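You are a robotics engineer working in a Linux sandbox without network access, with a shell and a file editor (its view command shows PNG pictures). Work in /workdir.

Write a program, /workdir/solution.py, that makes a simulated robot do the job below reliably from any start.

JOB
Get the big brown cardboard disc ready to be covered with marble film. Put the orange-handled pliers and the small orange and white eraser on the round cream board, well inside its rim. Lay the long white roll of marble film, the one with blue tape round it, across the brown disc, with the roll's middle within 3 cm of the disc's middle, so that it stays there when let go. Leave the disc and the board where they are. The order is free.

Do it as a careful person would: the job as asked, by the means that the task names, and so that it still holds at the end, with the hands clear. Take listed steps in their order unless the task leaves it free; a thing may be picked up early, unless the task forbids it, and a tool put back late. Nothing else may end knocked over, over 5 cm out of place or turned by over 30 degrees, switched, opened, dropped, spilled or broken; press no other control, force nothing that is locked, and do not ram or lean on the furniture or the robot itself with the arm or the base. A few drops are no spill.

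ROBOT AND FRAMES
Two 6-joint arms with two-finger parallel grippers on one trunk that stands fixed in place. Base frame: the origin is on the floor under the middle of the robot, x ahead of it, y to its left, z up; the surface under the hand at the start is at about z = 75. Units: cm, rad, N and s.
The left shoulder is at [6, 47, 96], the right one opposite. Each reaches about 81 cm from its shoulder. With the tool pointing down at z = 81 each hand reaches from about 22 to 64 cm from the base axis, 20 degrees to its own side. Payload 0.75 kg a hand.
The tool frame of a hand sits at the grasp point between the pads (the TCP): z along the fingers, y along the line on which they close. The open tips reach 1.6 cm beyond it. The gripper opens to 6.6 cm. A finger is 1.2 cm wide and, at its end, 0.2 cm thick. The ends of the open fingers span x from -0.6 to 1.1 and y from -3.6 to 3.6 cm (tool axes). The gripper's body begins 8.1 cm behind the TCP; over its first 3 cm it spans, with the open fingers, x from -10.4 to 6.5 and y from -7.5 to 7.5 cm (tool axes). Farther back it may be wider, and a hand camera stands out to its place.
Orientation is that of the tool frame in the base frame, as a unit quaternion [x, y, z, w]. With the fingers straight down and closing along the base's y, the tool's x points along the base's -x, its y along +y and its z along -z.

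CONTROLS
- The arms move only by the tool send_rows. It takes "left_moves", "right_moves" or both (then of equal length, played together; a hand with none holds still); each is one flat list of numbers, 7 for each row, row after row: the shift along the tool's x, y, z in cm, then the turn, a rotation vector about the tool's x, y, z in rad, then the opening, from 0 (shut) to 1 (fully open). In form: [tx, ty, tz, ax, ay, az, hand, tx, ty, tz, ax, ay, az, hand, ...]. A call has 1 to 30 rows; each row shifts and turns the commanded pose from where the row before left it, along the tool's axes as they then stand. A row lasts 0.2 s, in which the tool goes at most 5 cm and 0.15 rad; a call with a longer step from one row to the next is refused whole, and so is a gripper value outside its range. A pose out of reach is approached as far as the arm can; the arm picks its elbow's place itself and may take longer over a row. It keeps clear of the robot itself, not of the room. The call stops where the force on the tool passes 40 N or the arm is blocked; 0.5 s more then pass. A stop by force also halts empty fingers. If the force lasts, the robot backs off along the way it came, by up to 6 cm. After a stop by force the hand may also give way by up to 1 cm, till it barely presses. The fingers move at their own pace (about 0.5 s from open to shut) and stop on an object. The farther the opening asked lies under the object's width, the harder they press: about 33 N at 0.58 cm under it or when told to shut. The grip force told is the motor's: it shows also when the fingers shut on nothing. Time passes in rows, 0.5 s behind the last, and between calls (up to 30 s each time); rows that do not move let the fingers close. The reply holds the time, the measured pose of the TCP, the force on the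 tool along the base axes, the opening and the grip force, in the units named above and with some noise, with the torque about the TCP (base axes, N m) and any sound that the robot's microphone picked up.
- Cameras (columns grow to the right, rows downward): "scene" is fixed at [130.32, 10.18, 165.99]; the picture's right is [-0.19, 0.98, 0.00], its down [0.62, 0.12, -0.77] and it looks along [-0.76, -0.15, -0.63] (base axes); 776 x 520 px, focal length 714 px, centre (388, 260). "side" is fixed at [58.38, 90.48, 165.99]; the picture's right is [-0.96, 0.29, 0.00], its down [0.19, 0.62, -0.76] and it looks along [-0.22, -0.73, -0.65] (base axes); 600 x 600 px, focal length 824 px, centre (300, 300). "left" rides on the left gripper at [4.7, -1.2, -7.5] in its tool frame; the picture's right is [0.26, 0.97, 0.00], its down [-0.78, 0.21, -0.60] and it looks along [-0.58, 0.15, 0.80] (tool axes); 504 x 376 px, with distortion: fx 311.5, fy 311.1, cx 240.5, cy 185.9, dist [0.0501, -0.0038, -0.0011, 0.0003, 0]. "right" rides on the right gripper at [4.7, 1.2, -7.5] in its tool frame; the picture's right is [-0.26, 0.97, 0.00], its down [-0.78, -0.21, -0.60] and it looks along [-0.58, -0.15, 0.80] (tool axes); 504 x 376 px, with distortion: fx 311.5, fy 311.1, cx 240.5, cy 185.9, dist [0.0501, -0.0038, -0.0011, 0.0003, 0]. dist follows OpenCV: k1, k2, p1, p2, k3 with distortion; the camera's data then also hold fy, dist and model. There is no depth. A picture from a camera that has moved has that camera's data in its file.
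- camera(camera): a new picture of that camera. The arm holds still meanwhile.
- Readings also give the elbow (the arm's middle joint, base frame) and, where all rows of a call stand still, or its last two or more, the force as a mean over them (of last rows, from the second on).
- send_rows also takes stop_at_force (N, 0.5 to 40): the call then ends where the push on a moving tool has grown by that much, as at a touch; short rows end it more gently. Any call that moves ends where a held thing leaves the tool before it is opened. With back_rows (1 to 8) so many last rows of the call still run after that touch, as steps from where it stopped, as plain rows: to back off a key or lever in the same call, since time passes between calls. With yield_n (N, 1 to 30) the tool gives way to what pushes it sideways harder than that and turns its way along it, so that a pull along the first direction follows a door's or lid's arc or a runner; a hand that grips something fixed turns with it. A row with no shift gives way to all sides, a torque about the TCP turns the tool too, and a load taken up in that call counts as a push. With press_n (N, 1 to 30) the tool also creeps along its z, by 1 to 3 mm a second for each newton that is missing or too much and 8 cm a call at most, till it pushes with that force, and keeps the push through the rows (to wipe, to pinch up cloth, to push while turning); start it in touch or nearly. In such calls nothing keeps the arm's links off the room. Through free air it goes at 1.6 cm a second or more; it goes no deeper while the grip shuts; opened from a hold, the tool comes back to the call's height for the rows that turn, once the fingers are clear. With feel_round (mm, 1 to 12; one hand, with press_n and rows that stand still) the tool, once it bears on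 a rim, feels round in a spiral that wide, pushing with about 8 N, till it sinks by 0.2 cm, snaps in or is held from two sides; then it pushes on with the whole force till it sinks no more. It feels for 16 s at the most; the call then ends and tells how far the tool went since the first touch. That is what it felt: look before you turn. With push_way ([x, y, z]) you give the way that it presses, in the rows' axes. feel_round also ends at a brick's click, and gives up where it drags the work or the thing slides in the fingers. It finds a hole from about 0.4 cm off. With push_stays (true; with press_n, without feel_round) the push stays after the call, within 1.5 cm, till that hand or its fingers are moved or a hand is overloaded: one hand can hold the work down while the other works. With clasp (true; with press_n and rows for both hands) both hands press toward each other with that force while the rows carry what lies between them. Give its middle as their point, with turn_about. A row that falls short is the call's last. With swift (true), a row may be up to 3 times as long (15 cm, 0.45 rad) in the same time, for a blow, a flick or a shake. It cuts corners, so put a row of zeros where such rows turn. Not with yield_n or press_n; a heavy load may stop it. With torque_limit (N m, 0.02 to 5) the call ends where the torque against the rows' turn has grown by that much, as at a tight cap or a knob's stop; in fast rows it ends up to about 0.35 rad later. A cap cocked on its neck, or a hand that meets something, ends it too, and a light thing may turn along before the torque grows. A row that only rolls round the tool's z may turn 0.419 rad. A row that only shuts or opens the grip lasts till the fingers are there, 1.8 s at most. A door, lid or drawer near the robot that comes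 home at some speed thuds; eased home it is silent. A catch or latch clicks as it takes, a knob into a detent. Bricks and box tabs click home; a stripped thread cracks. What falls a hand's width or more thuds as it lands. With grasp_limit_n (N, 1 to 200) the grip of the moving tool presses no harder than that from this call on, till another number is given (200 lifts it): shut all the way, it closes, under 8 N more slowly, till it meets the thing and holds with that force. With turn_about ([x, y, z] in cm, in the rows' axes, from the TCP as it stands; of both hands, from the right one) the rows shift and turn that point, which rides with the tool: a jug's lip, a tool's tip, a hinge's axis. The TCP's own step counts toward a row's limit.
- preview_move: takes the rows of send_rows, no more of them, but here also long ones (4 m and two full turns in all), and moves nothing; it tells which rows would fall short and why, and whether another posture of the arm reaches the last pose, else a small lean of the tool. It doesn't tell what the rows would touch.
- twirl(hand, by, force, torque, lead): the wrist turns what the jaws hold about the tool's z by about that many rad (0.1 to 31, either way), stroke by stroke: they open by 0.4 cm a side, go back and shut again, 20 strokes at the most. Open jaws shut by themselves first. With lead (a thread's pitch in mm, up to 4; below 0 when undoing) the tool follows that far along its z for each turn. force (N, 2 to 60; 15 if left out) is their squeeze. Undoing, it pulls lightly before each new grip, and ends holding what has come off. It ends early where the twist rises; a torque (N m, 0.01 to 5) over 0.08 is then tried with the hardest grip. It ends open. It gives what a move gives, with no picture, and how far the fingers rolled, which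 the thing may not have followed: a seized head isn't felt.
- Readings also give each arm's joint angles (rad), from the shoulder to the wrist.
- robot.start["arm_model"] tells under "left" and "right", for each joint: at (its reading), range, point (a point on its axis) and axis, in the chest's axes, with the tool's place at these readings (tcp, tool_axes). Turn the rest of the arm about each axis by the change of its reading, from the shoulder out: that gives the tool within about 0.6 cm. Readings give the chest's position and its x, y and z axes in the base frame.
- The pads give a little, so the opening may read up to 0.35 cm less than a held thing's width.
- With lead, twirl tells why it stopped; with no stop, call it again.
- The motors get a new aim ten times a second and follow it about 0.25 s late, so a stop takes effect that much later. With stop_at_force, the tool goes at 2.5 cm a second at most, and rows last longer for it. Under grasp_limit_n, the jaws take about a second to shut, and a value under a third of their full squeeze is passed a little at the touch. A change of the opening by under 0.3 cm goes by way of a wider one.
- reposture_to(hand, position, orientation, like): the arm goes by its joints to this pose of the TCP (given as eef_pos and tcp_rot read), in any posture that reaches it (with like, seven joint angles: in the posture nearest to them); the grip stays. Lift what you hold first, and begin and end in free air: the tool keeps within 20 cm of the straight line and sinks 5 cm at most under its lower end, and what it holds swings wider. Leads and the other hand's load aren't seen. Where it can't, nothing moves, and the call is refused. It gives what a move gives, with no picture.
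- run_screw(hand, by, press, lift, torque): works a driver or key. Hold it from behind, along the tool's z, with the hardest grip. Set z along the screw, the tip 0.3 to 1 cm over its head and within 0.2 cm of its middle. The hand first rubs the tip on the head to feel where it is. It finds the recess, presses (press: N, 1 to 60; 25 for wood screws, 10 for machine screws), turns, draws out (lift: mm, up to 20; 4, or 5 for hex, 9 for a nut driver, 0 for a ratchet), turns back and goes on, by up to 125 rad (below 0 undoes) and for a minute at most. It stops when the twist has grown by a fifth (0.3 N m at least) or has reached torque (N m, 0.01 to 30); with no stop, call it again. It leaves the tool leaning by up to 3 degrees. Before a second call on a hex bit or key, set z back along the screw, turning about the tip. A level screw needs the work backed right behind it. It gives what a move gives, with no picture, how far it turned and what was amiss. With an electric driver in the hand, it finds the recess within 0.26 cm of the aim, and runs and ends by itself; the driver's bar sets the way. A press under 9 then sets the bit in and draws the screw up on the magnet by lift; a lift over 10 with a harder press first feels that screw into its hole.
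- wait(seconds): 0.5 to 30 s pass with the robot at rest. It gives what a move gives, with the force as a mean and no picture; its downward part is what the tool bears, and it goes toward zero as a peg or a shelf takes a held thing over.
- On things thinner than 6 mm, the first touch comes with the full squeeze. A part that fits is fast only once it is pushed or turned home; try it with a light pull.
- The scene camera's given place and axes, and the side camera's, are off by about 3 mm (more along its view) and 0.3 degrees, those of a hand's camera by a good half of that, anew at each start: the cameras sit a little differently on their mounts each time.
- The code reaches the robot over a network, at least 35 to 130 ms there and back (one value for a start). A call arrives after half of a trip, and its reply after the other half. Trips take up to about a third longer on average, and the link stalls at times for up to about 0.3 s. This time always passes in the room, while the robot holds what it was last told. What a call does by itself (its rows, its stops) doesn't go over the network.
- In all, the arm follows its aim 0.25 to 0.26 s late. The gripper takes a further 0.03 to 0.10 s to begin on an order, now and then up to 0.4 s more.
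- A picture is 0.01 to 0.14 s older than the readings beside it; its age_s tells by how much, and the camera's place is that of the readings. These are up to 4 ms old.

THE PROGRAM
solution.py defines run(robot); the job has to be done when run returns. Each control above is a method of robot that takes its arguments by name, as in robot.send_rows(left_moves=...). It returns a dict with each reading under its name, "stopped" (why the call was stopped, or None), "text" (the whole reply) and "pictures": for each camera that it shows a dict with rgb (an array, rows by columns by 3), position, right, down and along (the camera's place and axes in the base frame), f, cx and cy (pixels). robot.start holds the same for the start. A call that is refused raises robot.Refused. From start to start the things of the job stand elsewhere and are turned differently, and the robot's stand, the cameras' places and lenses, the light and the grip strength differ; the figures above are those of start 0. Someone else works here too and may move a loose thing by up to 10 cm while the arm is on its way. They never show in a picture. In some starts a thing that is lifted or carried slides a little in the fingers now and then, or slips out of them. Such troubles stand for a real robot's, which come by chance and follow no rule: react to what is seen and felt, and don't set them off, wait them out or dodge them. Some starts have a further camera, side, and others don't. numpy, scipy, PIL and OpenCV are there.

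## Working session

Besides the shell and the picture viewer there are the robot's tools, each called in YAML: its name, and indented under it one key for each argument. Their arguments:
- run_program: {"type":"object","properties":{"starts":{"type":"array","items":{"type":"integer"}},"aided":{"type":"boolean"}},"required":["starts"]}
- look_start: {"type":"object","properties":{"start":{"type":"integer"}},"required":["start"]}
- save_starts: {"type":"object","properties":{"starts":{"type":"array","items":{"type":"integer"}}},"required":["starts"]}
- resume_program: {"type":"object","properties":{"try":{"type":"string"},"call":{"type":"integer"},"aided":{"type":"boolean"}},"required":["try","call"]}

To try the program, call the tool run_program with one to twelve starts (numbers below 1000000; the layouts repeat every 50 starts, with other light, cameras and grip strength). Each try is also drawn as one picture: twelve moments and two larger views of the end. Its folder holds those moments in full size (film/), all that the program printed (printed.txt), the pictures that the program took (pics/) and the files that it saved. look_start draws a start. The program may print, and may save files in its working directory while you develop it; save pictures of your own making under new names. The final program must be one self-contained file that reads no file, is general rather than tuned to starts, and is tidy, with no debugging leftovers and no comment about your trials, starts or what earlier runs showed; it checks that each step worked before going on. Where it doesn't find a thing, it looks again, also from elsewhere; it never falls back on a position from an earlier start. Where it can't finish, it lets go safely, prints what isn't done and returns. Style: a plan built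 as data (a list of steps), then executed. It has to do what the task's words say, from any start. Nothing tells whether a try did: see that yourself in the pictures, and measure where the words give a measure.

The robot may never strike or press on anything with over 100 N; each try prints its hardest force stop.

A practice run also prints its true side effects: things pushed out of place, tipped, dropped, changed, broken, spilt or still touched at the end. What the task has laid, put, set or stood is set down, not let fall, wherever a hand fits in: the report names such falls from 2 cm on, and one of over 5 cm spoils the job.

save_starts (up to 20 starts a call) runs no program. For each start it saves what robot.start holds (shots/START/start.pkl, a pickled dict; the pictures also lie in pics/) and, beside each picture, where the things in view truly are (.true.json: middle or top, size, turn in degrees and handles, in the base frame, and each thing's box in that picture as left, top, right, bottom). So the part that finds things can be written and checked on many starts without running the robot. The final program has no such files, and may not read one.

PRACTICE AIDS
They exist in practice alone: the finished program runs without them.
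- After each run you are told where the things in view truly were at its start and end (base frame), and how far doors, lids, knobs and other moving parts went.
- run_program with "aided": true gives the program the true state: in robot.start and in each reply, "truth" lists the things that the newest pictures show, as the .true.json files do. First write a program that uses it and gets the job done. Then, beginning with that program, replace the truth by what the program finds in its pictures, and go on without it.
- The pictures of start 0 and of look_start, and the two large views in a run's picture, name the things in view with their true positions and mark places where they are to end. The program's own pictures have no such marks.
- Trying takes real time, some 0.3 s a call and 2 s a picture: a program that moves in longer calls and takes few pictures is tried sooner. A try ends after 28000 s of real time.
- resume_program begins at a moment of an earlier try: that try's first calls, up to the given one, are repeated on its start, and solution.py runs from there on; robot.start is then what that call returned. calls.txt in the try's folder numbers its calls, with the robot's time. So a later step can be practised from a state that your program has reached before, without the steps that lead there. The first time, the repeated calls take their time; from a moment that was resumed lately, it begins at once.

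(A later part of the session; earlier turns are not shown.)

```bash
cd /workdir && cat src/c_plan.py
```

```text
# ---------------------------------------------------------------- the plan

@dataclass(frozen=True)
class Hold:
    """A place where the fingers can take a thing."""
    along: float            # from the thing's middle
    widths: tuple           # least, usual and greatest finger gap of a good hold
    shut_to: float = 0.0    # fingers that stop short do not squeeze a round thing away if it slips

    @property
    def open_to(self):
        return min(self.widths[1] + 2.4, FULL_GAP)

    @property
    def fingers(self):
        """Where the open fingers stand beside the thing."""
        side = self.open_to / 2 + 0.3
        return np.array(list(product(self.along + np.array([-1.0, 0, 1.0]), (-side, side))))


@dataclass(frozen=True)
class Step:
    """Lay a thing on one of the two round mats."""
    thing: Thing
    onto: Thing
    aim_within: float       # how far from the mat's middle the thing's middle may be aimed ...
    done_within: float      # ... and how far from it it may end
    hold: Hold              # where the thing hangs level in the fingers
    tip_clearance: float    # height of the fingertips over the thing's underside
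    margin: float           # room wanted round it
    leans: tuple            # degrees; a leaning hand reaches farther
    max_bank: float = 0.0   # degrees; so does one that is turned about a round thing's axis
    drags: tuple = ()       # further holds, only good for drawing the thing along the table
    must_leave: tuple = ()  # things that have to be off the mat first

    def __str__(self):
        return f"{self.thing.name} onto the {self.onto.name}"


ROLL_HOLD = Hold(0.0, (3.85, 4.2, 4.6), shut_to=3.45)
PLAN = [
    Step(PLIERS, onto=BOARD, aim_within=4.2, done_within=6.0, hold=Hold(-0.2, (4.9, 5.9, 6.3)),
         tip_clearance=0.25, margin=1.8, leans=(0, 10, 18, 25),
         drags=(Hold(-4.8, (1.5, 2.3, 3.5)), Hold(5.5, (4.6, 5.8, 6.3)))),
    Step(ERASER, onto=BOARD, aim_within=4.6, done_within=5.7, hold=Hold(0.0, (0.8, 2.2, 2.7)),
         tip_clearance=0.25, margin=1.6, leans=(0, 10, 18, 25)),
    Step(ROLL, onto=DISC, aim_within=0.0, done_within=1.8, hold=ROLL_HOLD,
         tip_clearance=0.4, margin=3.2, leans=(0, 10, 20, 29), max_bank=15,
         drags=tuple(replace(ROLL_HOLD, along=along) for along in (-18, -13, -8, 8, 13, 18)),
         must_leave=(PLIERS, ERASER)),
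]


# ---------------------------------------------------------------- what is in the way

HAZARD_STEP = 0.4


def crowding(room, wanted):
    return 20 * np.maximum(1 - room / wanted, 0) ** 2


def gap_between(places, thing, other):
    """Below zero where the thing lies on the other."""
    return other.distance(places[other], places[thing].to_table(thing.footprint)).min()


def cell_index(points):
    shape = np.diff(TABLE_AREA)[::2] // HAZARD_STEP
    index = np.round((points - TABLE_AREA[::2]) / HAZARD_STEP).clip(0, shape - 1).astype(int)
    return index[..., 0], index[..., 1]


class Surroundings:
    """Where clutter stands on the table and where no camera has looked, from the first views that show it."""

    def __init__(self, views, places):
        self.cells = grid(TABLE_AREA, HAZARD_STEP)
        self.unseen = self.cells[..., 0] > PLATE_FRONT + 4
        clutter, free = np.zeros_like(self.unseen), np.ones_like(self.unseen)
        for thing, spot in places.items():
            free &= thing.distance(spot, self.cells) > (1.5 if thing in MATS else 0.5)
        for view in views:
            rgb, seen = view.top(TABLE_AREA, HAZARD_STEP, TABLE_Z)
            bright = rgb.max(axis=2)
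            yellowish = blur(rgb[..., 1] - 1.07 * rgb[..., 2], 1.0) > 0
            odd = seen & free & self.unseen & ((bright < 0.3) | (rgb.min(axis=2) < 0.62 * bright) | yellowish)
            _, labels, stats, _ = cv2.connectedComponentsWithStats(np.uint8(odd))
            points = self.cells[odd & (stats[labels, cv2.CC_STAT_AREA] >= 6)]
            for height in np.arange(0, 4.1, 0.25):      # one picture does not tell how high they are
                share = height / (view.position[2] - TABLE_Z)
                clutter[cell_index(points + share * (view.position[:2] - points))] = True
            self.unseen &= bright == 0
        self.hazard = np.maximum(crowding(self.distance_to(clutter & free), 4.5),
                                 0.05 * crowding(self.distance_to(self.unseen), 4.0))
        table = np.zeros(free.shape, np.uint8)          # between things that lie on it, there surely is table
        if not free.all():
            cv2.fillConvexPoly(table, cv2.convexHull(np.int32(np.argwhere(~free)[:, ::-1])), 1)
        self.brink = 0.3 * crowding(self.distance_to(table == 0), 11.0)

    @staticmethod
    def distance_to(mask):
        outside, inside = (cv2.distanceTransform(np.uint8(m), cv2.DIST_L2, 5).clip(0, 99) for m in (~mask, mask))
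        return HAZARD_STEP * (outside - inside)

    def unseen_near(self, point, radius):
        return self.cells[self.unseen & (length(self.cells - point) < radius)]

    def cost(self, points):
        """The cost of bringing each set of points so near to clutter or to ground that is out of sight."""
        return self.hazard[cell_index(points)].max(axis=-1)

    def brink_cost(self, spots):
        return self.brink[cell_index(spots.xy)]


# ---------------------------------------------------------------- how to do a step

CARRY_HEIGHT = 2.7          # low, so that a thing that slips out hardly falls
CROSSING_HEIGHT = 3.7       # where the way passes over another thing
RELAY_COST = 4.0            # of setting a thing down on the way, to take it again from nearer by
MAX_STRAIN = 1.15
EASY_STRETCH = 0.8


def strain_cost(strain):
    return np.where(strain < MAX_STRAIN, 1.5 * strain ** 2 + 40 * np.maximum(strain - 1, 0), np.inf)


def swing_cost(thing, angle):
    angle = np.abs(wrap(angle))
    return 0.04 * thing.radius * angle * (1 + angle)


def all_spots(points, yaws):
    return Spot(np.repeat(points, len(yaws), axis=0), np.tile(yaws, len(points)))


def leg(start, end, count):
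    """Spots on the way from one spot to another, closer together at both ends."""
    share = 0.5 - 0.5 * np.cos(np.linspace(0, np.pi, count + 1))
    return Spot(start.xy + np.outer(share, end.xy - start.xy), start.yaw + share * wrap(end.yaw - start.yaw))


@dataclass
class Grip:
    """A way for a hand to hold a step's thing."""
    arm: Arm
    step: Step
    hold: Hold
    flip: float
    lean: float
    failures: int = 0

    @property
    def drags(self):
        return self.hold is not self.step.hold

    @property
    def cost(self):
        off_balance = abs(self.hold.along) / self.step.thing.radius
        return 3.0 * self.lean ** 2 + 1.1 * off_balance + 0.3 * self.failures ** 3

    def banked_pose(self, spot, floor, bank):
        turn = tool_turn(spot.yaw + self.flip, self.lean, bank)
        depth = (1.6 * np.cos(self.lean) + 0.6 * np.sin(self.lean)) * np.cos(bank) + 3.5 * np.abs(np.sin(bank))
        middle = at_height(spot.to_table([(self.hold.along, 0)])[..., 0, :], floor + self.step.thing.height / 2)
        middle, down = middle - turn.apply([0.25, 0, 0]), turn.apply(UP)
        return middle + down * ((floor + depth - middle[..., 2]) / down[..., 2])[..., None], turn

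    def pose(self, spot, floor):
        """The tool's pose with the fingers astride the thing and their lowest corner on the floor.

        What slips out of a banked hand is sent rolling, so the hand banks no more than its reach needs.
        """
        if not self.step.max_bank:
            return self.banked_pose(spot, floor, 0.0)
        left, right = (self.arm.stretch(*self.banked_pose(spot, floor, bank)) for bank in (0.05, -0.05))
        excess, gain = np.maximum((left + right) / 2 - EASY_STRETCH, 0), (right - left) / 0.1
        limit = np.radians(self.step.max_bank)
        return self.banked_pose(spot, floor, np.clip(excess * gain / (gain ** 2 + 1), -limit, limit))


def all_grips(step, arms):
    ways = product(arms, (step.hold, *step.drags), (0, np.pi), np.radians(step.leans))
    return [Grip(arm, step, hold, flip, lean) for arm, hold, flip, lean in ways]


def banking(turn):
    return np.abs(turn.apply([0, 1, 0])[..., 2])


def covered(step, spots):
    """Points that the thing and the fingers take up when it is set down at the spots."""
    return spots.to_table(np.vstack([step.thing.footprint, step.hold.fingers]))


@dataclass
class Transfer:
    """One pick and place: the grip, the spots it passes (first, via, last) and the height of the carry."""
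    grip: Grip
    route: list
    lift: float


@dataclass
class Planner:
    """Finds the cheapest transfer for a step, given where everything was last seen."""
    arms: list
    grips: dict
    places: dict
    surroundings: Surroundings

    @property
    def plate_front(self):
        return PLATE_FRONT + np.mean([arm.error_shift[0] for arm in self.arms])

    def floor(self, points):
        return TABLE_Z + np.max([mat.height * (length(points - self.places[mat].xy) < mat.radius)
                                 for mat in MATS if mat in self.places], axis=0)

    def pose(self, grip, spot):
        return grip.pose(spot, self.floor(spot.to_table(grip.hold.fingers)).max(axis=-1))

    def room(self, step, points, things=LOOSE):
        """The least distance from each set of points to any thing but the step's own."""
        others = [thing for thing in things if thing in self.places and thing is not step.thing]
        return np.min([np.full(points.shape[:-2], 99.0)]
                      + [thing.distance(self.places[thing], points).min(axis=-1) for thing in others], axis=0)

    def trailing_cost(self, step, points):
        """The cost of what a thing that trails on the table would run into: other things, and the mats' edges."""
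        edges = tuple(mat for mat in MATS if mat in self.places and gap_between(self.places, step.thing, mat) > 0)
        return crowding(self.room(step, points, LOOSE + edges), 1.5)

    def hazard(self, step, points):
        off_plate = points[..., 0].min(axis=-1) - self.plate_front
        return self.surroundings.cost(points) + np.minimum(crowding(off_plate, step.margin + 0.8), 30)

    def reach_cost(self, grip, spots):
        position, turn = self.pose(grip, spots)
        corners = np.stack([position + turn.apply(corner) for corner in HAND_CORNERS], axis=-2)
        return (strain_cost(grip.arm.strain(position, turn)) + 50 * banking(turn) ** 2
                + 0.15 * np.minimum(self.surroundings.cost(corners[..., :2]), 20))

    def take_cost(self, grip):
        """The cost of taking the thing with this grip where it lies now."""
        spot = self.places[grip.step.thing]
        room = self.room(grip.step, spot.to_table(grip.hold.fingers))
        return 1.5 * self.reach_cost(grip, spot) + 0.2 * crowding(room, 0.5) if room > -0.3 else np.inf

    def spot_cost(self, step, spots):
        points = covered(step, spots)
        room = self.room(step, points)
        return np.where(room > 0.3, self.hazard(step, points) + crowding(room, step.margin), np.inf)

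    def goals(self, step):
        """Spots where the step would be done, and what each costs."""
        middle = self.places[step.onto].xy
        offsets = np.vstack([[0, 0], *(r * circle(1.0)[::3] for r in np.arange(step.aim_within, 1, -0.7))])
        spots = all_spots(middle + offsets, np.radians(np.arange(0, 360, 15 if step.aim_within else 4)))
        cost = self.spot_cost(step, spots)
        if step.aim_within:
            off_rim = step.onto.radius - length(spots.to_table(step.thing.outline) - middle).max(axis=-1)
            cost += (length(spots.xy - middle) / step.aim_within) ** 2 + crowding(off_rim, 4.5)
        return spots, cost

    def has_room(self, step):
        return np.isfinite(self.goals(step)[1]).any()

    def relays(self, step):
        """Spots on the way to the mat where the thing could be set down for another grip, and their costs."""
        start, middle = self.places[step.thing], self.places[step.onto].xy
        points = grid(around([start.xy, middle], 8), 2).reshape(-1, 2)
        turns = np.arange(-3, 4) * (10 if step.thing is ROLL else 20)
        spots = all_spots(points[length(points - start.xy) > 3], start.yaw + np.radians(turns))
        footprint = spots.to_table(step.thing.footprint)
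        if step.thing is ROLL:
            unsafe = crowding(self.room(step, footprint, MATS), 2.0)
        else:
            unsafe = 4 * np.ptp(self.floor(footprint), axis=1) + 2 * self.surroundings.brink_cost(spots)
        cramped = 1.5 * ramp(spots.xy[:, 0] - self.plate_front, 16, 8)
        way_on = np.max([self.surroundings.cost(footprint + share * (middle - spots.xy)[:, None])
                         for share in np.linspace(0.1, 0.8, 8)], axis=0)
        return spots, self.spot_cost(step, spots) + unsafe + cramped + 0.7 * way_on

    def onward_cost(self, grip, relays, goals, goal_cost):
        """The cost of finishing with this grip from each of the spots on the way."""
        yaws, which = np.unique(relays.yaw, return_inverse=True)
        finish = self.reach_cost(grip, goals) + goal_cost + swing_cost(grip.step.thing, goals.yaw - yaws[:, None])
        return grip.cost + self.reach_cost(grip, relays) + finish.min(axis=1)[which]

    def best_route(self, grip, end):
        """The cheapest way to a spot, straight or round a corner, as (cost, transfer)."""
        step, start = grip.step, self.places[grip.step.thing]
        halfway, sideways = leg(start, end, 2)[1], heading(bearing(end.xy - start.xy) + np.pi / 2)
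        options = []
        for aside, yaw in product((0, -4, 4, -9, 9), (halfway.yaw, start.yaw, end.yaw)):
            via = Spot(halfway.xy + aside * sideways, yaw)
            legs = leg(start, via, 10), leg(via, end, 10)
            spots = Spot(np.vstack([part.xy for part in legs]), np.hstack([part.yaw for part in legs]))
            points = spots.to_table(step.thing.footprint)
            danger, room = self.hazard(step, points), self.room(step, points)
            lift = CARRY_HEIGHT if room.min() > 0.7 * step.margin else CROSSING_HEIGHT
            if grip.drags:
                danger += self.trailing_cost(step, points)
            elif step.thing is not ROLL:
                danger += crowding(self.room(step, points, [ROLL]), 1.5) + self.surroundings.brink_cost(spots)
            position, turn = self.pose(grip, spots)
            strain = grip.arm.strain(position + lift * UP, turn)
            near = ramp(room, step.margin, -1)
            cost = (danger.mean() + 0.5 * danger.max() + step.margin * (1.2 * near.max() + 2 * near.mean())
                    + 0.04 * abs(aside) + 0.1 * (yaw != halfway.yaw) + 15 * banking(turn).mean()
                    + 40 * max(strain.max() - max(1, strain[0]), 0))
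            options.append((cost, Transfer(grip, [start, via, end], lift)))
        return min(options, key=lambda option: option[0])

    def wishes(self, step, leaving):
        """The ground that another step's goals cover, and their costs once some things have moved on."""
        cleared = replace(self, places={t: spot for t, spot in self.places.items() if t not in leaving})
        spots, cost = cleared.goals(step)
        cost += np.min([self.reach_cost(grip, spots) + grip.cost + min(self.take_cost(grip), RELAY_COST)
                        for grip in self.grips[step] if not grip.drags], axis=0)
        cost = np.minimum(cost, 1e3)
        good = cost < cost.min() + 20
        return covered(step, spots[good]), cost[good] - cost.min(), step.margin

    @staticmethod
    def room_left(step, spot, wishes):
        """What the other steps would cost, with this step's thing at a spot."""
        return sum(np.min(cost + crowding(step.thing.distance(spot, points).min(axis=-1), margin))
                   for points, cost, margin in wishes)

    def plan(self, step, open_steps, moves_made):
        """A transfer to the step's goal or to a spot on the way; None if no grip takes the thing."""
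        start, grips = self.places[step.thing], self.grips[step]
        (goals, goal_cost), (relays, relay_cost) = self.goals(step), self.relays(step)
        onward = np.min([self.onward_cost(grip, relays, goals, goal_cost)
                         for grip in grips if not grip.drags], axis=0)
        by_another = min(onward.min(), 50) + RELAY_COST + 0.2 * length(relays.xy - self.places[step.onto].xy)
        relay_cost += RELAY_COST * (1 + moves_made ** 2) + np.minimum(onward, by_another)
        here, there = start.to_table(step.thing.footprint), relays.to_table(step.thing.footprint)
        dragged = length(relays.xy - start.xy) / step.thing.radius
        drag_cost = relay_cost + np.where(dragged < 1, 0.5 * dragged, np.inf) + np.max(
            [self.trailing_cost(step, here + share * (there - here)) for share in np.linspace(0.2, 1, 5)], axis=0)
        options = []
        for grip in grips:
            take = self.take_cost(grip) + grip.cost
            if take == np.inf:
                continue
            for spots, cost in [(relays, drag_cost)] if grip.drags else [(relays, relay_cost), (goals, goal_cost)]:
                total = take + cost + self.reach_cost(grip, spots) + swing_cost(step.thing, spots.yaw - start.yaw)
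                options += [(total[k], grip, spots[k]) for k in np.argsort(total)[:120] if total[k] < np.inf]
        leaving = [other.thing for other in open_steps]
        wishes = [self.wishes(other, leaving) for other in open_steps
                  if other is not step and {other.thing, other.onto} <= set(self.places)]
        options.sort(key=lambda option: option[0])
        options = [(cost + self.room_left(step, end, wishes), grip, end) for cost, grip, end in options[:800]]
        best_cost, best = np.inf, None
        for cost, grip, end in sorted(options, key=lambda option: option[0])[:150]:
            if cost < best_cost:
                extra, transfer = self.best_route(grip, end)
                if cost + extra < best_cost:
                    best_cost, best = cost + extra, transfer
        return best

    def rake(self, step):
        """For a thing too near the base plate: an arm, and its pose with the fingertips behind the thing."""
        spot = self.places[step.thing]
        edge = spot.to_table(step.thing.footprint)
        behind = np.array([edge[np.abs(edge[:, 1] - spot.xy[1]) < 3.0, 0].min() - 1.7, spot.xy[1]])
        position = at_height(behind, self.floor(behind) + 1.8)
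        options = [(arm.strain(position, turn), arm, turn) for arm in self.arms
                   for lean in np.radians([15, 22, 29]) for turn in (tool_turn(0, -lean), tool_turn(np.pi, lean))]
        strain, arm, turn = min(options, key=lambda option: option[0])
        if strain > MAX_STRAIN or spot.xy[0] > self.plate_front + 11:
            raise StepFailed(f"no hand reaches the {step.thing.name}")
        return arm, position, turn
```

```bash
cd /workdir && cat src/d_job.py && cat src/z_dev.py
```

```text
# ---------------------------------------------------------------- doing it

MAX_ROUNDS = 32
STRAY = 14.0                # how far from its known way a thing is looked for at first
RAKE_LENGTH = 7.0
SEARCH_POINTS = ((35, -15), (35, 15), (58, -15), (58, 15))


class Job:
    def __init__(self, robot, plan):
        self.robot, self.plan = robot, plan
        self.arms = [Arm(robot, "left"), Arm(robot, "right")]
        self.grips = {step: all_grips(step, self.arms) for step in plan}
        self.places, self.trails, self.overviews, self.surroundings = {}, {}, [], None
        self.moves, self.misses, self.to_move = Counter(), Counter(), set()
        self.pattern = veins(View(robot.start["pictures"]["scene"]))[0]
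        for arm in self.arms:
            arm.calibrate(arm.placed(robot.start["pictures"][arm.name]), self.pattern, doubt_shift=1.5)

    # ------------------------------------------------------------ looking

    def picture(self, camera):
        return View(self.robot.camera(camera=camera)["pictures"][camera])

    def overview(self, point):
        """A picture of the table round a point, from high up with the nearer hand."""
        arm = min(self.arms, key=lambda arm: length(point - arm.shoulder[:2]))
        way = point - arm.shoulder[:2]
        inward = -np.sign(arm.shoulder[1])
        facing = inward * np.clip(inward * bearing(way), 0.1, 1.4)
        place = arm.shoulder[:2] + np.clip(length(way) - 10, 28, 42) * heading(facing)
        arm.swing_to(at_height(place, TABLE_Z + 28), tool_turn(facing))
        view = arm.calibrate(arm.look(), self.pattern)
        arm.park()
        return view

    def further_views(self):
        """Views from elsewhere, for things that the scene camera does not show."""
        if "side" in self.robot.start["pictures"]:
            view = self.picture("side")
            register(view, self.pattern, view.position, 0.02, 1.0)
            yield view
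        for thing in LOOSE + MATS:
            for point in self.trails.get(thing, SEARCH_POINTS):
                if thing not in self.places:
                    yield self.overview(np.array(point, float))

    def find_things(self, view):
        for group, min_share in ((LOOSE, 0.6), (MATS, 0.15)):
            for thing in group:
                trail = self.trails.get(thing, [])
                area = around(trail, thing.radius + STRAY * (1 + self.misses[thing])) if trail else TABLE_AREA
                hints = [Spot(point) for point in trail if thing in MATS]       # a covered mat hardly stands out
                spot = self.places.get(thing) or locate(thing, view, min_share, area, hints)
                if spot:
                    self.places[thing], self.trails[thing] = spot, [spot.xy]
            for thing in set(group) & set(self.places):
                view.leave_out(thing, self.places[thing])
        return len(self.places) == len(LOOSE + MATS)

    def survey(self):
        """With the hands out of the way, find everything anew and see what stands round it."""
        for arm in self.arms:
            arm.park()
        scene, self.places = self.picture("scene"), {}
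        complete = self.find_things(scene)
        self.pattern = veins(scene)[0]
        if not complete:
            any(self.find_things(view) for view in self.further_views())
        self.misses = Counter({thing: self.misses[thing] + 1 for thing in LOOSE + MATS if thing not in self.places})
        self.surroundings = Surroundings([scene, *self.overviews], self.places)
        if DISC in self.places and not self.overviews:
            unseen = self.surroundings.unseen_near(self.places[DISC].xy, ROLL.radius + 9)
            if len(unseen):
                self.overviews.append(self.overview(unseen.mean(axis=0)))
                self.find_things(self.overviews[-1])
                self.surroundings = Surroundings([scene, *self.overviews], self.places)

    def neighbours(self, thing, within):
        """The loose things that lie on a thing or so near it."""
        return {other for other in LOOSE if other in self.places and other is not thing
                and gap_between(self.places, other, thing) < within}

    def is_done(self, step):
        if not {step.thing, step.onto} <= set(self.places) or step.thing in self.to_move:
            return False
        spot, middle = self.places[step.thing], self.places[step.onto].xy
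        off_rim = step.onto.radius - length(spot.to_table(step.thing.outline) - middle).max()
        return (length(spot.xy - middle) <= step.done_within and (off_rim > 1.8 or not step.aim_within)
                and not self.neighbours(step.thing, -1.0))

    def can_begin(self, step):
        if not {step.thing, step.onto} <= set(self.places):
            return False
        return step.thing in self.to_move or self.neighbours(step.onto, 0).isdisjoint(step.must_leave)

    def recheck(self, thing, spot, view):
        """The thing's spot as the hand's camera sees it from near by."""
        if thing is ROLL:
            found = refine(thing, [view, self.picture("scene")], spot, 0.25)
        else:
            found = (refine(thing, [view], spot, 0.25)
                     or locate(thing, view, 0.25, around([spot.xy], thing.radius + 4)))
        if found:
            found.yaw = spot.yaw + wrap(found.yaw - spot.yaw, thing.period)
        if not found or length(found.to_table(thing.outline) - spot.to_table(thing.outline)).max() > 2.5:
            raise StepFailed(f"the {thing.name} did not show at the expected place")
        return found

    # ------------------------------------------------------------ handling

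    def approach(self, planner, transfer):
        """Bring the open hand just over the thing, looking as it goes."""
        grip, thing = transfer.grip, transfer.grip.step.thing
        arm, spot = grip.arm, transfer.route[0]
        position, turn = planner.pose(grip, spot)
        back = -turn.apply(UP)
        arm.set_gap(FULL_GAP)
        arm.swing_to(position + 17.0 * back, turn)
        arm.calibrate(arm.look(), self.pattern)
        arm.settle(position + 9.0 * back, turn)
        spot = self.recheck(thing, spot, arm.calibrate(arm.look(), self.pattern))
        position, turn = planner.pose(grip, spot)
        if max(arm.strain(position, turn), arm.strain(*planner.pose(grip, transfer.route[-1]))) > MAX_STRAIN + 0.1:
            raise StepFailed(f"the {arm.name} arm does not reach as far as was planned")
        arm.move(position + 5.5 * UP, turn, 1.0)
        arm.move(position + max(3.2, thing.height + 0.5) * UP, turn, 0.7)
        transfer.route[0] = self.recheck(thing, spot, arm.look())

    def take(self, planner, transfer):
        """Feel for the surface and shut the fingers just over it."""
        grip, step, arm = transfer.grip, transfer.grip.step, transfer.grip.arm
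        position, turn = planner.pose(grip, transfer.route[0])
        arm.set_gap(grip.hold.open_to)
        for aside in (0, 0.35, -0.35):
            aim = position + aside * turn.apply([0, 1, 0])
            arm.move(aim + 2.5 * UP, turn, 0.6)
            surface = arm.touch_down(aim, turn, 1.9)
            if surface < 0.7:
                break
            arm.rise(2.5 - surface, 0.6)
        else:
            arm.error_shift = arm.error_shift - 0.25 * UP
            raise StepFailed(f"a finger met something beside the {step.thing.name}")
        arm.ease_up(step.tip_clearance)
        arm.set_gap(grip.hold.shut_to, rows=6)
        arm.set_gap(grip.hold.shut_to)
        if not self.holds(grip):
            arm.set_gap(grip.hold.open_to, rows=4)
            raise StepFailed(f"the fingers missed the {step.thing.name}")
        arm.error_shift = arm.error_shift - surface * UP

    @staticmethod
    def holds(grip):
        return grip.arm.squeezes() and grip.hold.widths[0] <= grip.arm.gap() <= grip.hold.widths[2]

    def carry(self, grip, route, lift):
        """Lift the thing and carry it level through the spots of a route."""
        arm, step = grip.arm, grip.step
        level = TABLE_Z + lift + step.tip_clearance
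        arm.settle(*grip.pose(route[0], level), 0.4, tolerance=0.4)
        for start, end in zip(route, route[1:]):
            if not self.holds(grip):
                raise StepFailed(f"the {step.thing.name} slipped")
            sweep = length(end.to_table(step.thing.outline) - start.to_table(step.thing.outline)).max()
            arm.follow(arm.joints(*arm.as_read(*grip.pose(leg(start, end, 2 + int(sweep))[1:], level))))

    def set_down(self, planner, grip, spot):
        """Lower the thing till it bears, then open the fingers slowly and only a little."""
        arm, step = grip.arm, grip.step
        position, turn = planner.pose(grip, spot)
        position = position + step.tip_clearance * UP
        arm.settle(position + 2.6 * UP, turn, 0.6, tolerance=0.4)
        arm.touch_down(position, turn, 2.1)
        arm.rise(0.12, 1.0)
        arm.set_gap(max(arm.gap(), grip.hold.widths[0]) + 1.4, rows=10)

    def perform(self, planner, transfer):
        grip, thing = transfer.grip, transfer.grip.step.thing
        self.trails[thing] = [spot.xy for spot in reversed(transfer.route)]
        try:
            self.approach(planner, transfer)
            self.take(planner, transfer)
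            self.to_move.add(thing)             # wherever it might fall, it has yet to be set down
            self.carry(grip, transfer.route, transfer.lift)
            self.set_down(planner, grip, transfer.route[-1])
            self.to_move.discard(thing)
        except StepFailed:
            for other in self.grips[grip.step]:
                other.failures += other.arm is grip.arm and other.hold is grip.hold
            self.let_go(planner, transfer)
            raise

    def let_go(self, planner, transfer):
        """After a mishap, set down whatever is still between the fingers, if it can be where it was taken."""
        grip, arm = transfer.grip, transfer.grip.arm
        if not arm.squeezes():
            return
        position, turn = arm.pose()
        yaw = bearing(turn.apply([0, 1, 0])) - np.pi / 2 - grip.flip
        spot = Spot(position[:2] - grip.hold.along * heading(yaw), yaw)
        try:
            if self.holds(grip):
                self.carry(grip, [spot, transfer.route[0]], transfer.lift)
                spot = transfer.route[0]
            self.set_down(planner, grip, spot)
        except StepFailed:
            arm.set_gap(arm.gap() + 1.4, rows=10)

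    def rake_out(self, planner, step):
        """Draw a thing away from the base plate with the half-open fingers."""
        arm, position, turn = planner.rake(step)
        back = -turn.apply(UP)
        arm.set_gap(2.0)
        arm.swing_to(position + (4.0, 0, 0) + 15.0 * back, turn)
        arm.calibrate(arm.look(), self.pattern)
        arm.settle(position + 4.0 * back, turn, 0.8)
        arm.touch_down(position, turn, 1.9)
        arm.ease_up(0.4)
        arm.move(arm.pose()[0] + (RAKE_LENGTH, 0, 0), turn, 0.4)
        arm.move(arm.pose()[0] - (1.0, 0, 0), turn, 0.4)

    # ------------------------------------------------------------ the executor

    def work_on(self, step, open_steps):
        planner = Planner(self.arms, self.grips, self.places, self.surroundings)
        self.to_move.discard(step.thing)
        if not planner.has_room(step):
            self.to_move |= self.neighbours(step.onto, 0)
            raise StepFailed(f"there is no room for the {step.thing.name}")
        transfer = planner.plan(step, open_steps, self.moves[step])
        if transfer:
            print(f"{step}: {transfer.grip.arm.name} hand, from {transfer.route[0]} to {transfer.route[-1]}")
            self.perform(planner, transfer)
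            self.moves[step] += 1
        elif self.neighbours(step.thing, 1.8):
            self.to_move |= self.neighbours(step.thing, 1.8)
            raise StepFailed(f"there is no room for the fingers beside the {step.thing.name}")
        else:
            print(f"{step}: no grip takes it at {self.places[step.thing]}")
            self.rake_out(planner, step)

    def open_steps(self):
        self.survey()
        return [step for step in self.plan if not self.is_done(step)]

    def execute(self):
        """Work till two fresh looks, some seconds apart, show every step done; returns the steps that are not."""
        failures, open_steps = Counter(), self.plan
        for rounds_left in range(MAX_ROUNDS, -1, -1):
            step = None
            try:
                open_steps = self.open_steps()
                if not open_steps:
                    self.robot.wait(seconds=4.0)
                    open_steps = self.open_steps()
                if not open_steps or not rounds_left:
                    break
                step = min(filter(self.can_begin, open_steps), default=None,
                           key=lambda s: (failures[s] // 3, s.thing not in self.to_move))
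                if step is None:
                    raise StepFailed("not everything was found")
                self.work_on(step, open_steps)
            except StepFailed as failure:
                failures[step] += 1
                print(f"Looking again, because {failure}.")
                if failures[None] > 3:
                    break
        return open_steps


def run(robot):
    left_over = Job(robot, PLAN).execute()
    for step in left_over:
        print(f"Not done: {step}.")
    if not left_over:
        print("All steps are done.")


np.set_printoptions(suppress=True,precision=2,linewidth=220)
_LOG=open('log.txt','w')
def _log(*a): print(*a,file=_LOG); _LOG.flush()
import builtins
def print(*a,**k):
    builtins.print(*a,**k)
    if not k: builtins.print('##',*a,file=_LOG)
def _wrap(cls,name,after):
    f=getattr(cls,name)
    def g(self,*a,**k):
        r=f(self,*a,**k); after(self,r,*a,**k); return r
    setattr(cls,name,g)
def _F(a): return np.array(a.reply[a.name+'_ft_force'])
def _mv(a,r,p,R,speed=1.5,touching=False):
    q,Q=a.pose(); _log('   ','T' if touching else 'm',a.name[0],'t%.1f'%a.reply['time'],p,'err',q-p,np.degrees((Q*R.inv()).as_rotvec()).round(1),'F',_F(a),'gap',a.gap())
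_wrap(Arm,'move',_mv)
_wrap(Arm,'touch_down',lambda a,r,*x:_log('  touch',round(r,2)))
_wrap(Arm,'set_gap',lambda a,r,g,**k:_log('  gap',round(g,2),'->',a.gap(),a.reply[a.name+'_grasp_force'],'F',_F(a)))
_wrap(Arm,'calibrate',lambda a,r,*x,**k:_log('  look',np.degrees(a.error_turn.as_rotvec()),a.error_shift))
_wrap(Job,'recheck',lambda j,r,t,s,v:_log('  recheck',t.name,r,r.xy-s.xy,'%.1f'%np.degrees(r.yaw-s.yaw),'m%.2f'%r.match))
_wrap(Job,'survey',lambda j,r:_log('survey',' | '.join('%s %s m%.2f'%(t.name[:7],s,s.match) for t,s in j.places.items())))
def _sv(j,r):
    if not hasattr(j,'_n'): j._n=0
    j._n+=1
    if j._n in (1,3):
        h=j.surroundings.hazard; cv2.imwrite('hazard%d.png'%j._n,np.uint8(np.clip(h*12,0,255)))
        for k,v in enumerate(j.overviews): cv2.imwrite('over%d.png'%k,np.uint8(np.clip(v.top(TABLE_AREA,HAZARD_STEP,75)[0]*200,0,255))[...,::-1])
_wrap(Job,'survey',_sv)
_wrap(Job,'carry',lambda j,r,g,route,l:_log('  carried err',g.arm.pose()[0]-g.pose(route[-1],TABLE_Z+l+g.step.tip_clearance)[0],_F(g.arm),g.arm.gap()))
_wrap(Planner,'plan',lambda p,r,*x:r and _log('plan',r.grip.arm.name,'along',r.grip.hold.along,'flip %.0f lean %.0f bank %.0f'%tuple(np.degrees([r.grip.flip,r.grip.lean,banking(p.pose(r.grip,r.route[0])[1])])),'lift',r.lift,*r.route))
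_reg=register
def register(*a):
    r=_reg(*a)
    if r is None: _log('  NO FIX')
    return r

_MODEL={"left": {"at": [0.92101, 0.37315, 0.0, 1.32994, 0.0007, 1.45054, 0.92049], "range": [[-3.05433, 3.05433], [-1.81514, 1.22173], [0.0, 0.0], [0.03491, 3.10669], [-3.05433, 3.05433], [-1.8326, 2.19911], [-3.05433, 3.05433]], "point": [[6.0, 47.0, -4.8], [6.0, 47.0, 0.0], [6.0, 47.0, 0.0], [15.97, 33.88, 25.76], [27.97, 18.09, 23.12], [33.97, 10.2, 21.8], [33.88, 10.3, 11.33]], "axis": [[0.0, 0.0, -1.0], [0.7962, 0.605, 0.0], [0.0, 0.0, 0.0], [0.7962, 0.605, 0.0], [-0.5997, 0.7892, 0.1321], [0.7961, 0.6051, -0.0007], [0.0079, -0.0093, 0.9999]], "slides": [False, False, False, False, False, False, False], "tcp": [33.81, 10.38, 1.83], "tool_axes": [[-1.0, -0.0005, 0.0071], [-0.0004, 1.0, 0.0093], [-0.0071, 0.0093, -0.9999]]}, "right": {"at": [0.58538, 0.21677, 0.0, 1.38823, 0.00105, 1.54741, 0.58277], "range": [[-3.05433, 3.05433], [-1.81514, 1.22173], [0.0, 0.0], [0.03491, 3.10669], [-3.05433, 3.05433], [-1.8326, 2.19911], [-3.05433, 3.05433]], "point": [[6.0, -47.0, -4.81], [6.0, -47.0, 0.0], [6.0, -47.0, 0.0], [16.23, -40.22, 28.02], [32.89, -29.18, 27.33], [41.22, -23.65, 26.99], [41.12, -23.71, 16.51]], "axis": [[0.0, 0.0, 1.0], [-0.5525, 0.8335, 0.0], [0.0, 0.0, 0.0], [-0.5525, 0.8335, 0.0], [0.833, 0.5522, -0.0343], [-0.5525, 0.8335, 0.001], [-0.0097, -0.0053, -0.9999]], "slides": [False, False, False, False, False, False, False], "tcp": [41.03, -23.76, 7.01], "tool_axes": [[-1.0, -0.0018, 0.0089], [-0.0018, 1.0, -0.0052], [-0.0089, -0.0053, -0.9999]]}}
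_run=run
def run(robot):
    st=robot.start
    if st['time']>1:
        _log('resumed',list(st.keys()),list(st.get('pictures',{})))
        st.setdefault('arm_model',_MODEL)
        st['pictures']={c:robot.camera(camera=c)['pictures'][c] for c in ('scene','left','right')}
        for n in ('left','right'):
            if st[n+'_finger_gap']<6:
                r=robot.send_rows(**{n+'_moves':[0,0,0,0,0,0,1.0]}); st.update({k:v for k,v in r.items() if k.startswith(n)})
                st['pictures'][n]=robot.camera(camera=n)['pictures'][n]
    _run(robot)
```

```bash
cd /workdir && cat src/a_vision.py
```

```text
"""Clear the brown cardboard disc and lay the roll of marble film across it.

All places are measured in the frame of the fixed scene camera.  The arms' readings are off
by some degrees, so a hand finds its true pose by matching the table's marble veins in its own
picture with those in the scene picture.  Units: cm, rad, N.
"""
from collections import Counter
from dataclasses import dataclass, replace
from itertools import product

import cv2
import numpy as np
from scipy.optimize import least_squares, minimize
from scipy.spatial.transform import Rotation

TABLE_Z = 75.0
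TABLE_AREA = (8.0, 95.0, -62.0, 62.0)      # x from, x to, y from, y to
PLATE_FRONT, PLATE_TOP = 18.3, 83.8        # the robot's base plate, which overhangs the table
UP = np.array([0.0, 0.0, 1.0])


# ---------------------------------------------------------------- geometry

def heading(yaw):
    return np.stack([np.cos(yaw), np.sin(yaw)], axis=-1)


def bearing(vector):
    return np.arctan2(vector[..., 1], vector[..., 0])


def length(vector):
    return np.linalg.norm(vector, axis=-1)


def at_height(xy, z):
    return np.insert(xy, 2, z, axis=-1)


def wrap(angle, period=2 * np.pi):
    return (angle + period / 2) % period - period / 2


def ramp(value, zero, one):
    return np.clip((value - zero) / (one - zero), 0.0, 1.0)


def blur(image, sigma):
    return cv2.GaussianBlur(image, (0, 0), sigma)


def around(points, margin):
    low, high = np.min(points, axis=0) - margin, np.max(points, axis=0) + margin
    return low[0], high[0], low[1], high[1]


def grid(area, step):
    return np.dstack(np.meshgrid(np.arange(*area[:2], step), np.arange(*area[2:], step), indexing="ij"))


@dataclass
class Spot:
    """Where a thing lies on the table; with arrays for xy and yaw, many such spots at once."""
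    xy: np.ndarray
    yaw: float = 0.0
    match: float = 1.0

    def to_table(self, points):
        along, across = np.transpose(points)[..., None]
        ahead = heading(self.yaw)[..., None, :]
        return self.xy[..., None, :] + along * ahead + across * ahead[..., ::-1] * (-1, 1)

    def __getitem__(self, index):
        return Spot(self.xy[index], self.yaw[index])

    def __str__(self):
        return f"({self.xy[0]:.1f}, {self.xy[1]:.1f}) at {np.degrees(self.yaw):.0f} deg"


# ---------------------------------------------------------------- pictures

class View:
    """A picture together with the pose of its camera."""

    def __init__(self, picture, hidden=None):
        self.lens = picture
        self.position = np.array(picture["position"], float)
        self.axes = np.column_stack([picture[k] for k in ("right", "down", "along")])
        raw = np.asarray(picture["rgb"], np.float32)
        self.white = self._marble_colour(raw).astype(np.float32)
        self.rgb = raw / self.white
        self.black = self.rgb.max(axis=2) < 0.35
        self.clear = np.ones(self.black.shape, np.float32)
        self.clear[:2] = self.clear[-2:] = self.clear[:, :2] = self.clear[:, -2:] = 0
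        if hidden is not None:
            self.clear[cv2.dilate((hidden & self.black).astype(np.uint8), np.ones((7, 7))) > 0] = 0

    @staticmethod
    def _marble_colour(rgb):
        """The colour of the marble, the grey thing with veins, which serves as white."""
        grey = rgb.mean(axis=2)
        greyish = (rgb.min(axis=2) > 0.72 * rgb.max(axis=2)) & (rgb.max(axis=2) < 250)
        greyish &= grey > 0.55 * np.percentile(grey, 90)
        fine = np.log(blur(grey, 1.0) + 5) - np.log(blur(grey, 3.0) + 5)
        marble = greyish & (blur(np.minimum(np.abs(fine), 0.05), 5.0) > 0.012)
        pixels = rgb[marble] if marble.sum() > 500 else rgb[grey >= np.median(grey)]
        tint = np.median((pixels + 1) / (pixels[:, 1:2] + 1), axis=0)
        return np.clip(tint, 0.85, 1.15) * max(np.percentile(pixels[:, 1], 70), 1.0)

    def project(self, points):
        """Columns and rows of points; those that the camera faces away from get column -1."""
        rays = (points - self.position) @ self.axes
        ahead = rays[..., 2] > 0.6 * length(rays)
        depth = np.where(ahead, rays[..., 2], 1e3)
        u, v = rays[..., 0] / depth, rays[..., 1] / depth
        k1, k2, p1, p2, k3 = self.lens.get("dist", np.zeros(5))
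        r = u * u + v * v
        gain = 1 + r * (k1 + r * (k2 + r * k3))
        u, v = (u * gain + 2 * p1 * u * v + p2 * (r + 2 * u * u),
                v * gain + 2 * p2 * u * v + p1 * (r + 2 * v * v))
        col = self.lens["cx"] - 0.5 + self.lens["f"] * u
        row = self.lens["cy"] - 0.5 + self.lens.get("fy", self.lens["f"]) * v
        return np.where(ahead, col, -1).astype(np.float32), row.astype(np.float32)

    def top(self, area, step, z):
        """The plane at height z seen from above (rows along x), and which cells are in sight."""
        col, row = self.project(at_height(grid(area, step), z))
        return (cv2.remap(self.rgb, col, row, cv2.INTER_LINEAR),
                cv2.remap(self.clear, col, row, cv2.INTER_NEAREST) > 0)

    def leave_out(self, thing, spot):
        """From now on, ignore the part of the picture that a found thing takes up."""
        outline = spot.to_table(thing.outline + 0.5 * np.sign(thing.outline))
        corners = np.vstack([at_height(outline, TABLE_Z + z) for z in (0, thing.height)])
        pixels = np.column_stack(self.project(corners)).astype(np.int32)
        cv2.fillConvexPoly(self.clear, cv2.convexHull(pixels), 0)


def colour_map(rgb, colour, step):
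    """How surely (0 to 1) each cell of a top view has the named colour."""
    if colour == "cream":
        rgb = blur(rgb, 0.3 / step)
    r, g, b = np.moveaxis(rgb + 0.02, 2, 0)
    bright = np.maximum(np.maximum(r, g), b)
    warmth = (r - b) / bright
    hue = (g - b) / np.maximum(r - b, 0.01)
    if colour == "black":
        return np.maximum(ramp(bright, 0.26, 0.18),
                          ramp(bright, 0.55, 0.42) * ramp(np.abs(warmth), 0.32, 0.24))
    lit = ramp(bright, 0.18, 0.26)
    if colour == "red":
        return lit * ramp(warmth, 0.22, 0.34) * ramp(hue, 0.3, 0.24)
    if colour == "orange":
        return lit * ramp(warmth, 0.17, 0.26) * ramp(hue, 0.22, 0.28) * ramp(hue, 0.5, 0.44)
    if colour == "brown":
        return lit * ramp(warmth, 0.17, 0.27) * ramp(hue, 0.42, 0.48) * ramp(hue, 0.8, 0.7)
    if colour == "blue":
        return lit * ramp(-warmth, 0.22, 0.42) * ramp((g - r) / bright, 0.36, 0.28)
    grey = ramp(bright, 0.35, 0.5) * ramp(np.abs(warmth), 0.22, 0.14)
    if colour == "cream":
        tint = grey * (np.log(g / b) - 0.7 * np.log(r / g))     # faint, and fainter in some cameras
        full = np.clip(np.percentile(blur(tint, 1.0 / step), 90), 0.018, 0.04)
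        return ramp(tint, 0.3 * full, 0.8 * full)
    return grey


# ---------------------------------------------------------------- camera pose from the marble

VEIN_STEP = 0.2


def veins(view):
    """The table's pattern from above, freed of light and shade, and where it is in sight."""
    rgb, seen = view.top(TABLE_AREA, VEIN_STEP, TABLE_Z)
    grey = rgb.mean(axis=2)
    seen &= (grey > 0.38) & (rgb.min(axis=2) > 0.7 * rgb.max(axis=2))
    seen = cv2.erode(seen.astype(np.float32), np.ones((5, 5)))

    def mean(image, radius):
        return blur(image * seen, radius / VEIN_STEP) / (blur(seen, radius / VEIN_STEP) + 1e-6)

    shade = np.log(grey + 0.03)
    detail = (mean(shade, 0.15) - mean(shade, 0.8)) * seen
    return (detail / np.sqrt(mean(detail ** 2, 1.5) + 0.015 ** 2)).astype(np.float32), seen


def vein_pairs(view, pattern, search, size):
    """Table points as the view places them, and the same points as the pattern places them."""
    own, seen = veins(view)
    reach, half = int(search / VEIN_STEP), int(size / VEIN_STEP)
    padded = np.pad(pattern, reach)
    pairs = []
    for i in range(half, own.shape[0] - half, 9):
        for j in range(half, own.shape[1] - half, 9):
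            cells = np.s_[i - half:i + half + 1, j - half:j + half + 1]
            if not seen[i, j] or seen[cells].mean() < 0.7 or own[cells].std() < 0.5:
                continue
            window = padded[i - half:i + half + 1 + 2 * reach, j - half:j + half + 1 + 2 * reach]
            score = cv2.matchTemplate(window, own[cells], cv2.TM_CCORR) / np.sum(own[cells] ** 2)
            a, b = np.unravel_index(score.argmax(), score.shape)
            if score[a, b] < 0.3 or min(a, b) == 0 or max(a, b) == 2 * reach:
                continue
            peak = [0.5 * (s[0] - s[2]) / (s[0] - 2 * s[1] + s[2] - 1e-9)
                    for s in (score[a - 1:a + 2, b], score[a, b - 1:b + 2])]
            pairs.append([[i, j], [i + a + peak[0] - reach, j + b + peak[1] - reach]])
    pairs = np.reshape(pairs, (-1, 2, 2)) * VEIN_STEP + TABLE_AREA[::2]
    return pairs[:, 0], pairs[:, 1]


def register(view, pattern, pivot, doubt_turn, doubt_shift):
    """Correct the view's pose so that its veins fall on the pattern.

    Returns the correction as a turn about the pivot and a shift, or None without a sure match.
    """
    axes, position = view.axes, view.position
    doubt = np.array([doubt_turn] * 3 + [doubt_shift] * 2 + [min(doubt_shift, 0.25)])

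    def corrected(change):
        turn = Rotation.from_rotvec(change[:3]).as_matrix()
        return turn @ axes, pivot + turn @ (position - pivot) + change[3:]

    def misfit(change, rays, points):
        turned, eye = corrected(change)
        ways = rays @ turned.T
        hits = eye[:2] + ways[:, :2] * (TABLE_Z - eye[2]) / ways[:, 2:]
        spread = (0.05 + 0.012 * length(rays)) * np.sqrt(len(rays) / 15)    # far marble tells less
        return np.concatenate([((hits - points) / spread[:, None]).ravel(), change / doubt])

    change = np.zeros(6)
    for search, size, slack in ((8.0, 3.5, 0.6), (2.0, 2.5, 0.3), (0.8, 2.0, 0.2)):
        own, true = vein_pairs(view, pattern, search, size)
        agree = cv2.findHomography(own, true, cv2.RANSAC, slack)[1] if len(own) >= 15 else None
        if agree is None or agree.sum() < max(15, 0.25 * len(own)):
            view.axes, view.position = axes, position
            return None
        agree = agree.ravel() > 0
        rays = (at_height(own[agree], TABLE_Z) - view.position) @ view.axes
        change = least_squares(misfit, change, args=(rays, true[agree])).x
        view.axes, view.position = corrected(change)
    return Rotation.from_rotvec(change[:3]), change[3:]


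# ---------------------------------------------------------------- the things and their looks

def bar(start, end, half_width):
    return np.array([(start, -half_width), (end, -half_width), (end, half_width), (start, half_width)])


def circle(radius):
    return radius * heading(np.linspace(0, 2 * np.pi, 60, endpoint=False))


def both_sides(points):
    return [np.array(points), np.array(points) * (1, -1)]


def prism(colour, outlines, bottom, top):
    """A solid as a stack of slices: (height over the table, colour, outline)."""
    return [(z, colour, outline) for z in np.linspace(bottom, top, 1 + int((top - bottom) / 0.25))
            for outline in outlines]


def tube(colour, start, end, radius):
    return [(radius * (1 - np.cos(a)), colour, bar(start, end, radius * np.sin(a)))
            for a in np.linspace(0.2, np.pi - 0.2, 15)]


@dataclass(eq=False)
class Thing:
    name: str
    slices: list            # what it looks like
    colours: dict           # the colours it is known by, with their weights
    outline: np.ndarray     # what it covers on the table, long axis first
    period: float           # the turn after which it looks the same (0: round)
    step: float             # cell size for the fine fit

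    @property
    def radius(self):
        return length(self.outline).max()

    @property
    def height(self):
        return max(z for z, _, _ in self.slices)

    @property
    def footprint(self):
        """Closely set points on the outline and within it."""
        ends = zip(self.outline, np.roll(self.outline, -1, axis=0))
        edge = np.vstack([np.linspace(a, b, 1 + int(length(b - a) / 1.8), endpoint=False) for a, b in ends])
        return np.vstack([edge, edge[1::3] * (1, 0.4)])

    def distance(self, spot, points):
        """How far points lie outside the thing's outline (inside: below zero)."""
        corners = spot.to_table(self.outline)
        outward = heading(bearing(np.roll(corners, -1, axis=0) - corners) - np.pi / 2)
        return np.max(points @ outward.T - np.sum(corners * outward, axis=1), axis=-1)


ROLL_RADIUS = 2.1
DISC = Thing("brown disc", prism("brown", [circle(14.4)], 0.3, 0.3), {"brown": 1},
             circle(14.4), 0, 0.2)
BOARD = Thing("cream board", prism("cream", [circle(15.5)], 0.2, 0.2), {"cream": 1},
              circle(15.5), 0, 0.2)
PLIERS = Thing(
    "pliers",
    prism("black", both_sides([(-9.0, 0), (-9.0, 0.25), (-7.5, 0.7), (-5.3, 1.1), (-4.2, 1.2),
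                               (-1.9, 2.05), (-0.9, 2.1), (-0.9, 0)]), 0.75, 1.25)
    + prism("red", both_sides([(-0.8, 0.35), (-1.0, 1.5), (-0.8, 2.6), (-0.4, 2.95), (-0.1, 2.6),
                               (0.5, 2.6), (5.0, 2.9), (8.2, 2.7), (9.2, 2.2), (8.9, 1.6),
                               (5.8, 1.4), (1.9, 0.55)]), 0.45, 1.55)
    + prism("black", both_sides([(0.4, 2.65), (0.55, 1.8), (0.9, 1.55), (1.8, 1.55), (2.3, 2.05),
                                 (6.5, 2.2), (8.2, 2.45), (8.3, 2.75), (5.0, 2.95)]), 0.45, 1.55),
    {"red": 1, "black": 0.5},
    np.array([(-9.1, -0.4), (-0.5, -3), (9.2, -3), (9.2, 3), (-0.5, 3), (-9.1, 0.4)]), 2 * np.pi, 0.08)
ERASER = Thing(      # known by its sleeve; the white rubber may stick out at either end
    "eraser",
    prism("white", [bar(-4.1, -1.87, 1.1), bar(1.87, 4.1, 1.1)], 0.3, 1.5)
    + prism("orange", [bar(-1.87, 1.87, 1.1)], 0.3, 1.5),
    {"orange": 1, "white": 0.3}, bar(-4.1, 4.1, 1.1), np.pi, 0.06)
ROLL = Thing(
    "film roll",
    tube("white", -22.5, -18.0, ROLL_RADIUS) + tube("blue", -18.0, -16.0, ROLL_RADIUS)
    + tube("white", -16.0, 16.0, ROLL_RADIUS)
    + tube("blue", 16.0, 18.0, ROLL_RADIUS) + tube("white", 18.0, 22.5, ROLL_RADIUS),
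    {"blue": 1}, bar(-22.5, 22.5, ROLL_RADIUS), np.pi, 0.12)
LOOSE, MATS = (PLIERS, ERASER, ROLL), (DISC, BOARD)


class Canvas:
    """One view's top picture of an area, for comparison with drawings of one thing."""

    def __init__(self, view, thing, area, step):
        self.thing, self.area, self.step = thing, area, step
        self.slices = sorted(thing.slices, key=lambda s: s[0])
        self.eye = view.position - TABLE_Z * UP
        self.level = 0.6 * thing.height
        rgb, seen = view.top(area, step, TABLE_Z + self.level)
        seen &= length(grid(area, step) - self.eye[:2]) < 3.6 * (self.eye[2] - self.level)   # not too grazing
        if "cream" in thing.colours:
            seen &= blur(rgb[..., 1], 0.4 / step) * view.white[1] < 241       # glare washes the tint out
        self.maps = {c: (colour_map(rgb, c, step) * seen).astype(np.float32) for c in thing.colours}
        self.unblocked = seen * (1 - colour_map(rgb, "black", step))       # the robot is black
        self.seen = seen if "black" in thing.colours else self.unblocked

    def draw(self, spot, corner, shape):
        """The thing at a spot as this camera would see it: one layer for each of its colours."""
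        colours = list(self.thing.colours)
        image = np.zeros((*shape, len(colours)), np.uint8)
        for z, colour, outline in self.slices:
            scale = (self.eye[2] - self.level) / (self.eye[2] - z)
            points = self.eye[:2] + (spot.to_table(outline) - self.eye[:2]) * scale
            cells = np.round((points - corner)[:, ::-1] * 16 / self.step).astype(np.int32)
            cv2.fillPoly(image, [cells], [255 * (colour == c) for c in colours], shift=4)
        return {c: image[..., k].astype(np.float32) / 255 for k, c in enumerate(colours)}

    def halo(self, layers):
        """The strip round a drawing, where the thing's colours should have ended."""
        body = np.minimum(sum(layers.values()), 1)
        width = 2 * int(np.clip(0.15 * self.thing.radius, 0.8, 1.5) / self.step) + 1
        return cv2.dilate(body, cv2.getStructuringElement(cv2.MORPH_ELLIPSE, (width, width))) - body

    def search(self):
        """The spot in the whole area that looks most like the thing."""
        half = int((self.thing.radius + 4) / self.step)
        middle = np.reshape(self.area, (2, 2)).mean(axis=1)
        turn = min(0.2, 1.2 / self.thing.radius)
        best, best_score = None, -np.inf
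        for yaw in np.arange(0, self.thing.period or turn, turn):
            layers = self.draw(Spot(middle, yaw), middle - half * self.step, (2 * half + 1,) * 2)
            halo, score = self.halo(layers), 0
            for colour, weight in self.thing.colours.items():
                kernel = layers[colour] / layers[colour].sum() - halo / halo.sum()
                score = score + weight * cv2.filter2D(self.maps[colour], -1, kernel,
                                                      borderType=cv2.BORDER_CONSTANT)
            if score.max() > best_score:
                cell = np.unravel_index(score.argmax(), score.shape)
                best = Spot(np.multiply(cell, self.step) + self.area[::2], yaw)
                best_score = score.max()
        return best

    def agreement(self, spot):
        """Area where drawing and picture agree in colour, less the area where they differ."""
        layers = self.draw(spot, self.area[::2], self.seen.shape)
        return self.step ** 2 * sum(weight * float(np.sum(layers[c] * (2 * self.maps[c] - self.seen)))
                                    for c, weight in self.thing.colours.items())

    def judge(self, spot):
        """The share of the thing's main colour that is in sight, and how well that part matches."""
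        layers = self.draw(spot, self.area[::2], self.seen.shape)
        colour = next(iter(self.thing.colours))
        body, halo = layers[colour], self.halo(layers)
        inside = np.sum(body * self.maps[colour]) / (np.sum(body * self.unblocked) + 1e-6)
        outside = np.sum(halo * self.maps[colour]) / (np.sum(halo * self.unblocked) + 1e-6)
        return np.sum(body * self.unblocked) / (body.sum() + 1e-6), inside - outside


MIN_MATCH = 0.5


def refine(thing, views, spot, min_share, rounds=3):
    """Fit the thing near a spot to the views; None if it does not show there."""
    canvases = [Canvas(v, thing, around([spot.xy], thing.radius + 5), thing.step) for v in views]

    def moved(change):
        return Spot(spot.xy + change[:2], spot.yaw + (thing.period > 0) * change[2] / thing.radius)

    def misfit(change):
        return 0.15 * change @ change - sum(canvas.agreement(moved(change)) for canvas in canvases)

    fit = minimize(misfit, np.zeros(3), method="Nelder-Mead",
                   options={"initial_simplex": np.vstack([np.zeros(3), 0.5 * np.eye(3)]) - 0.12,
                            "xatol": 0.02, "fatol": 0.02, "maxfev": 150})
    found = moved(fit.x)
    if length(fit.x) > 1.5 and rounds > 1:
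        return refine(thing, views, found, min_share, rounds - 1)
    shares, matches = np.transpose([c.judge(found) for c in canvases])
    found.match = float(shares @ matches / (shares.sum() + 1e-6))
    return found if shares.sum() >= min_share and found.match >= MIN_MATCH else None


def locate(thing, view, min_share, area=TABLE_AREA, hints=()):
    """Search an area for the thing, try some likely spots as well, and take the best match."""
    guesses = Canvas(view, thing, area, 0.25).search(), *hints
    found = filter(None, (refine(thing, [view], spot, min_share) for spot in guesses))
    return max(found, key=lambda spot: spot.match, default=None)
```

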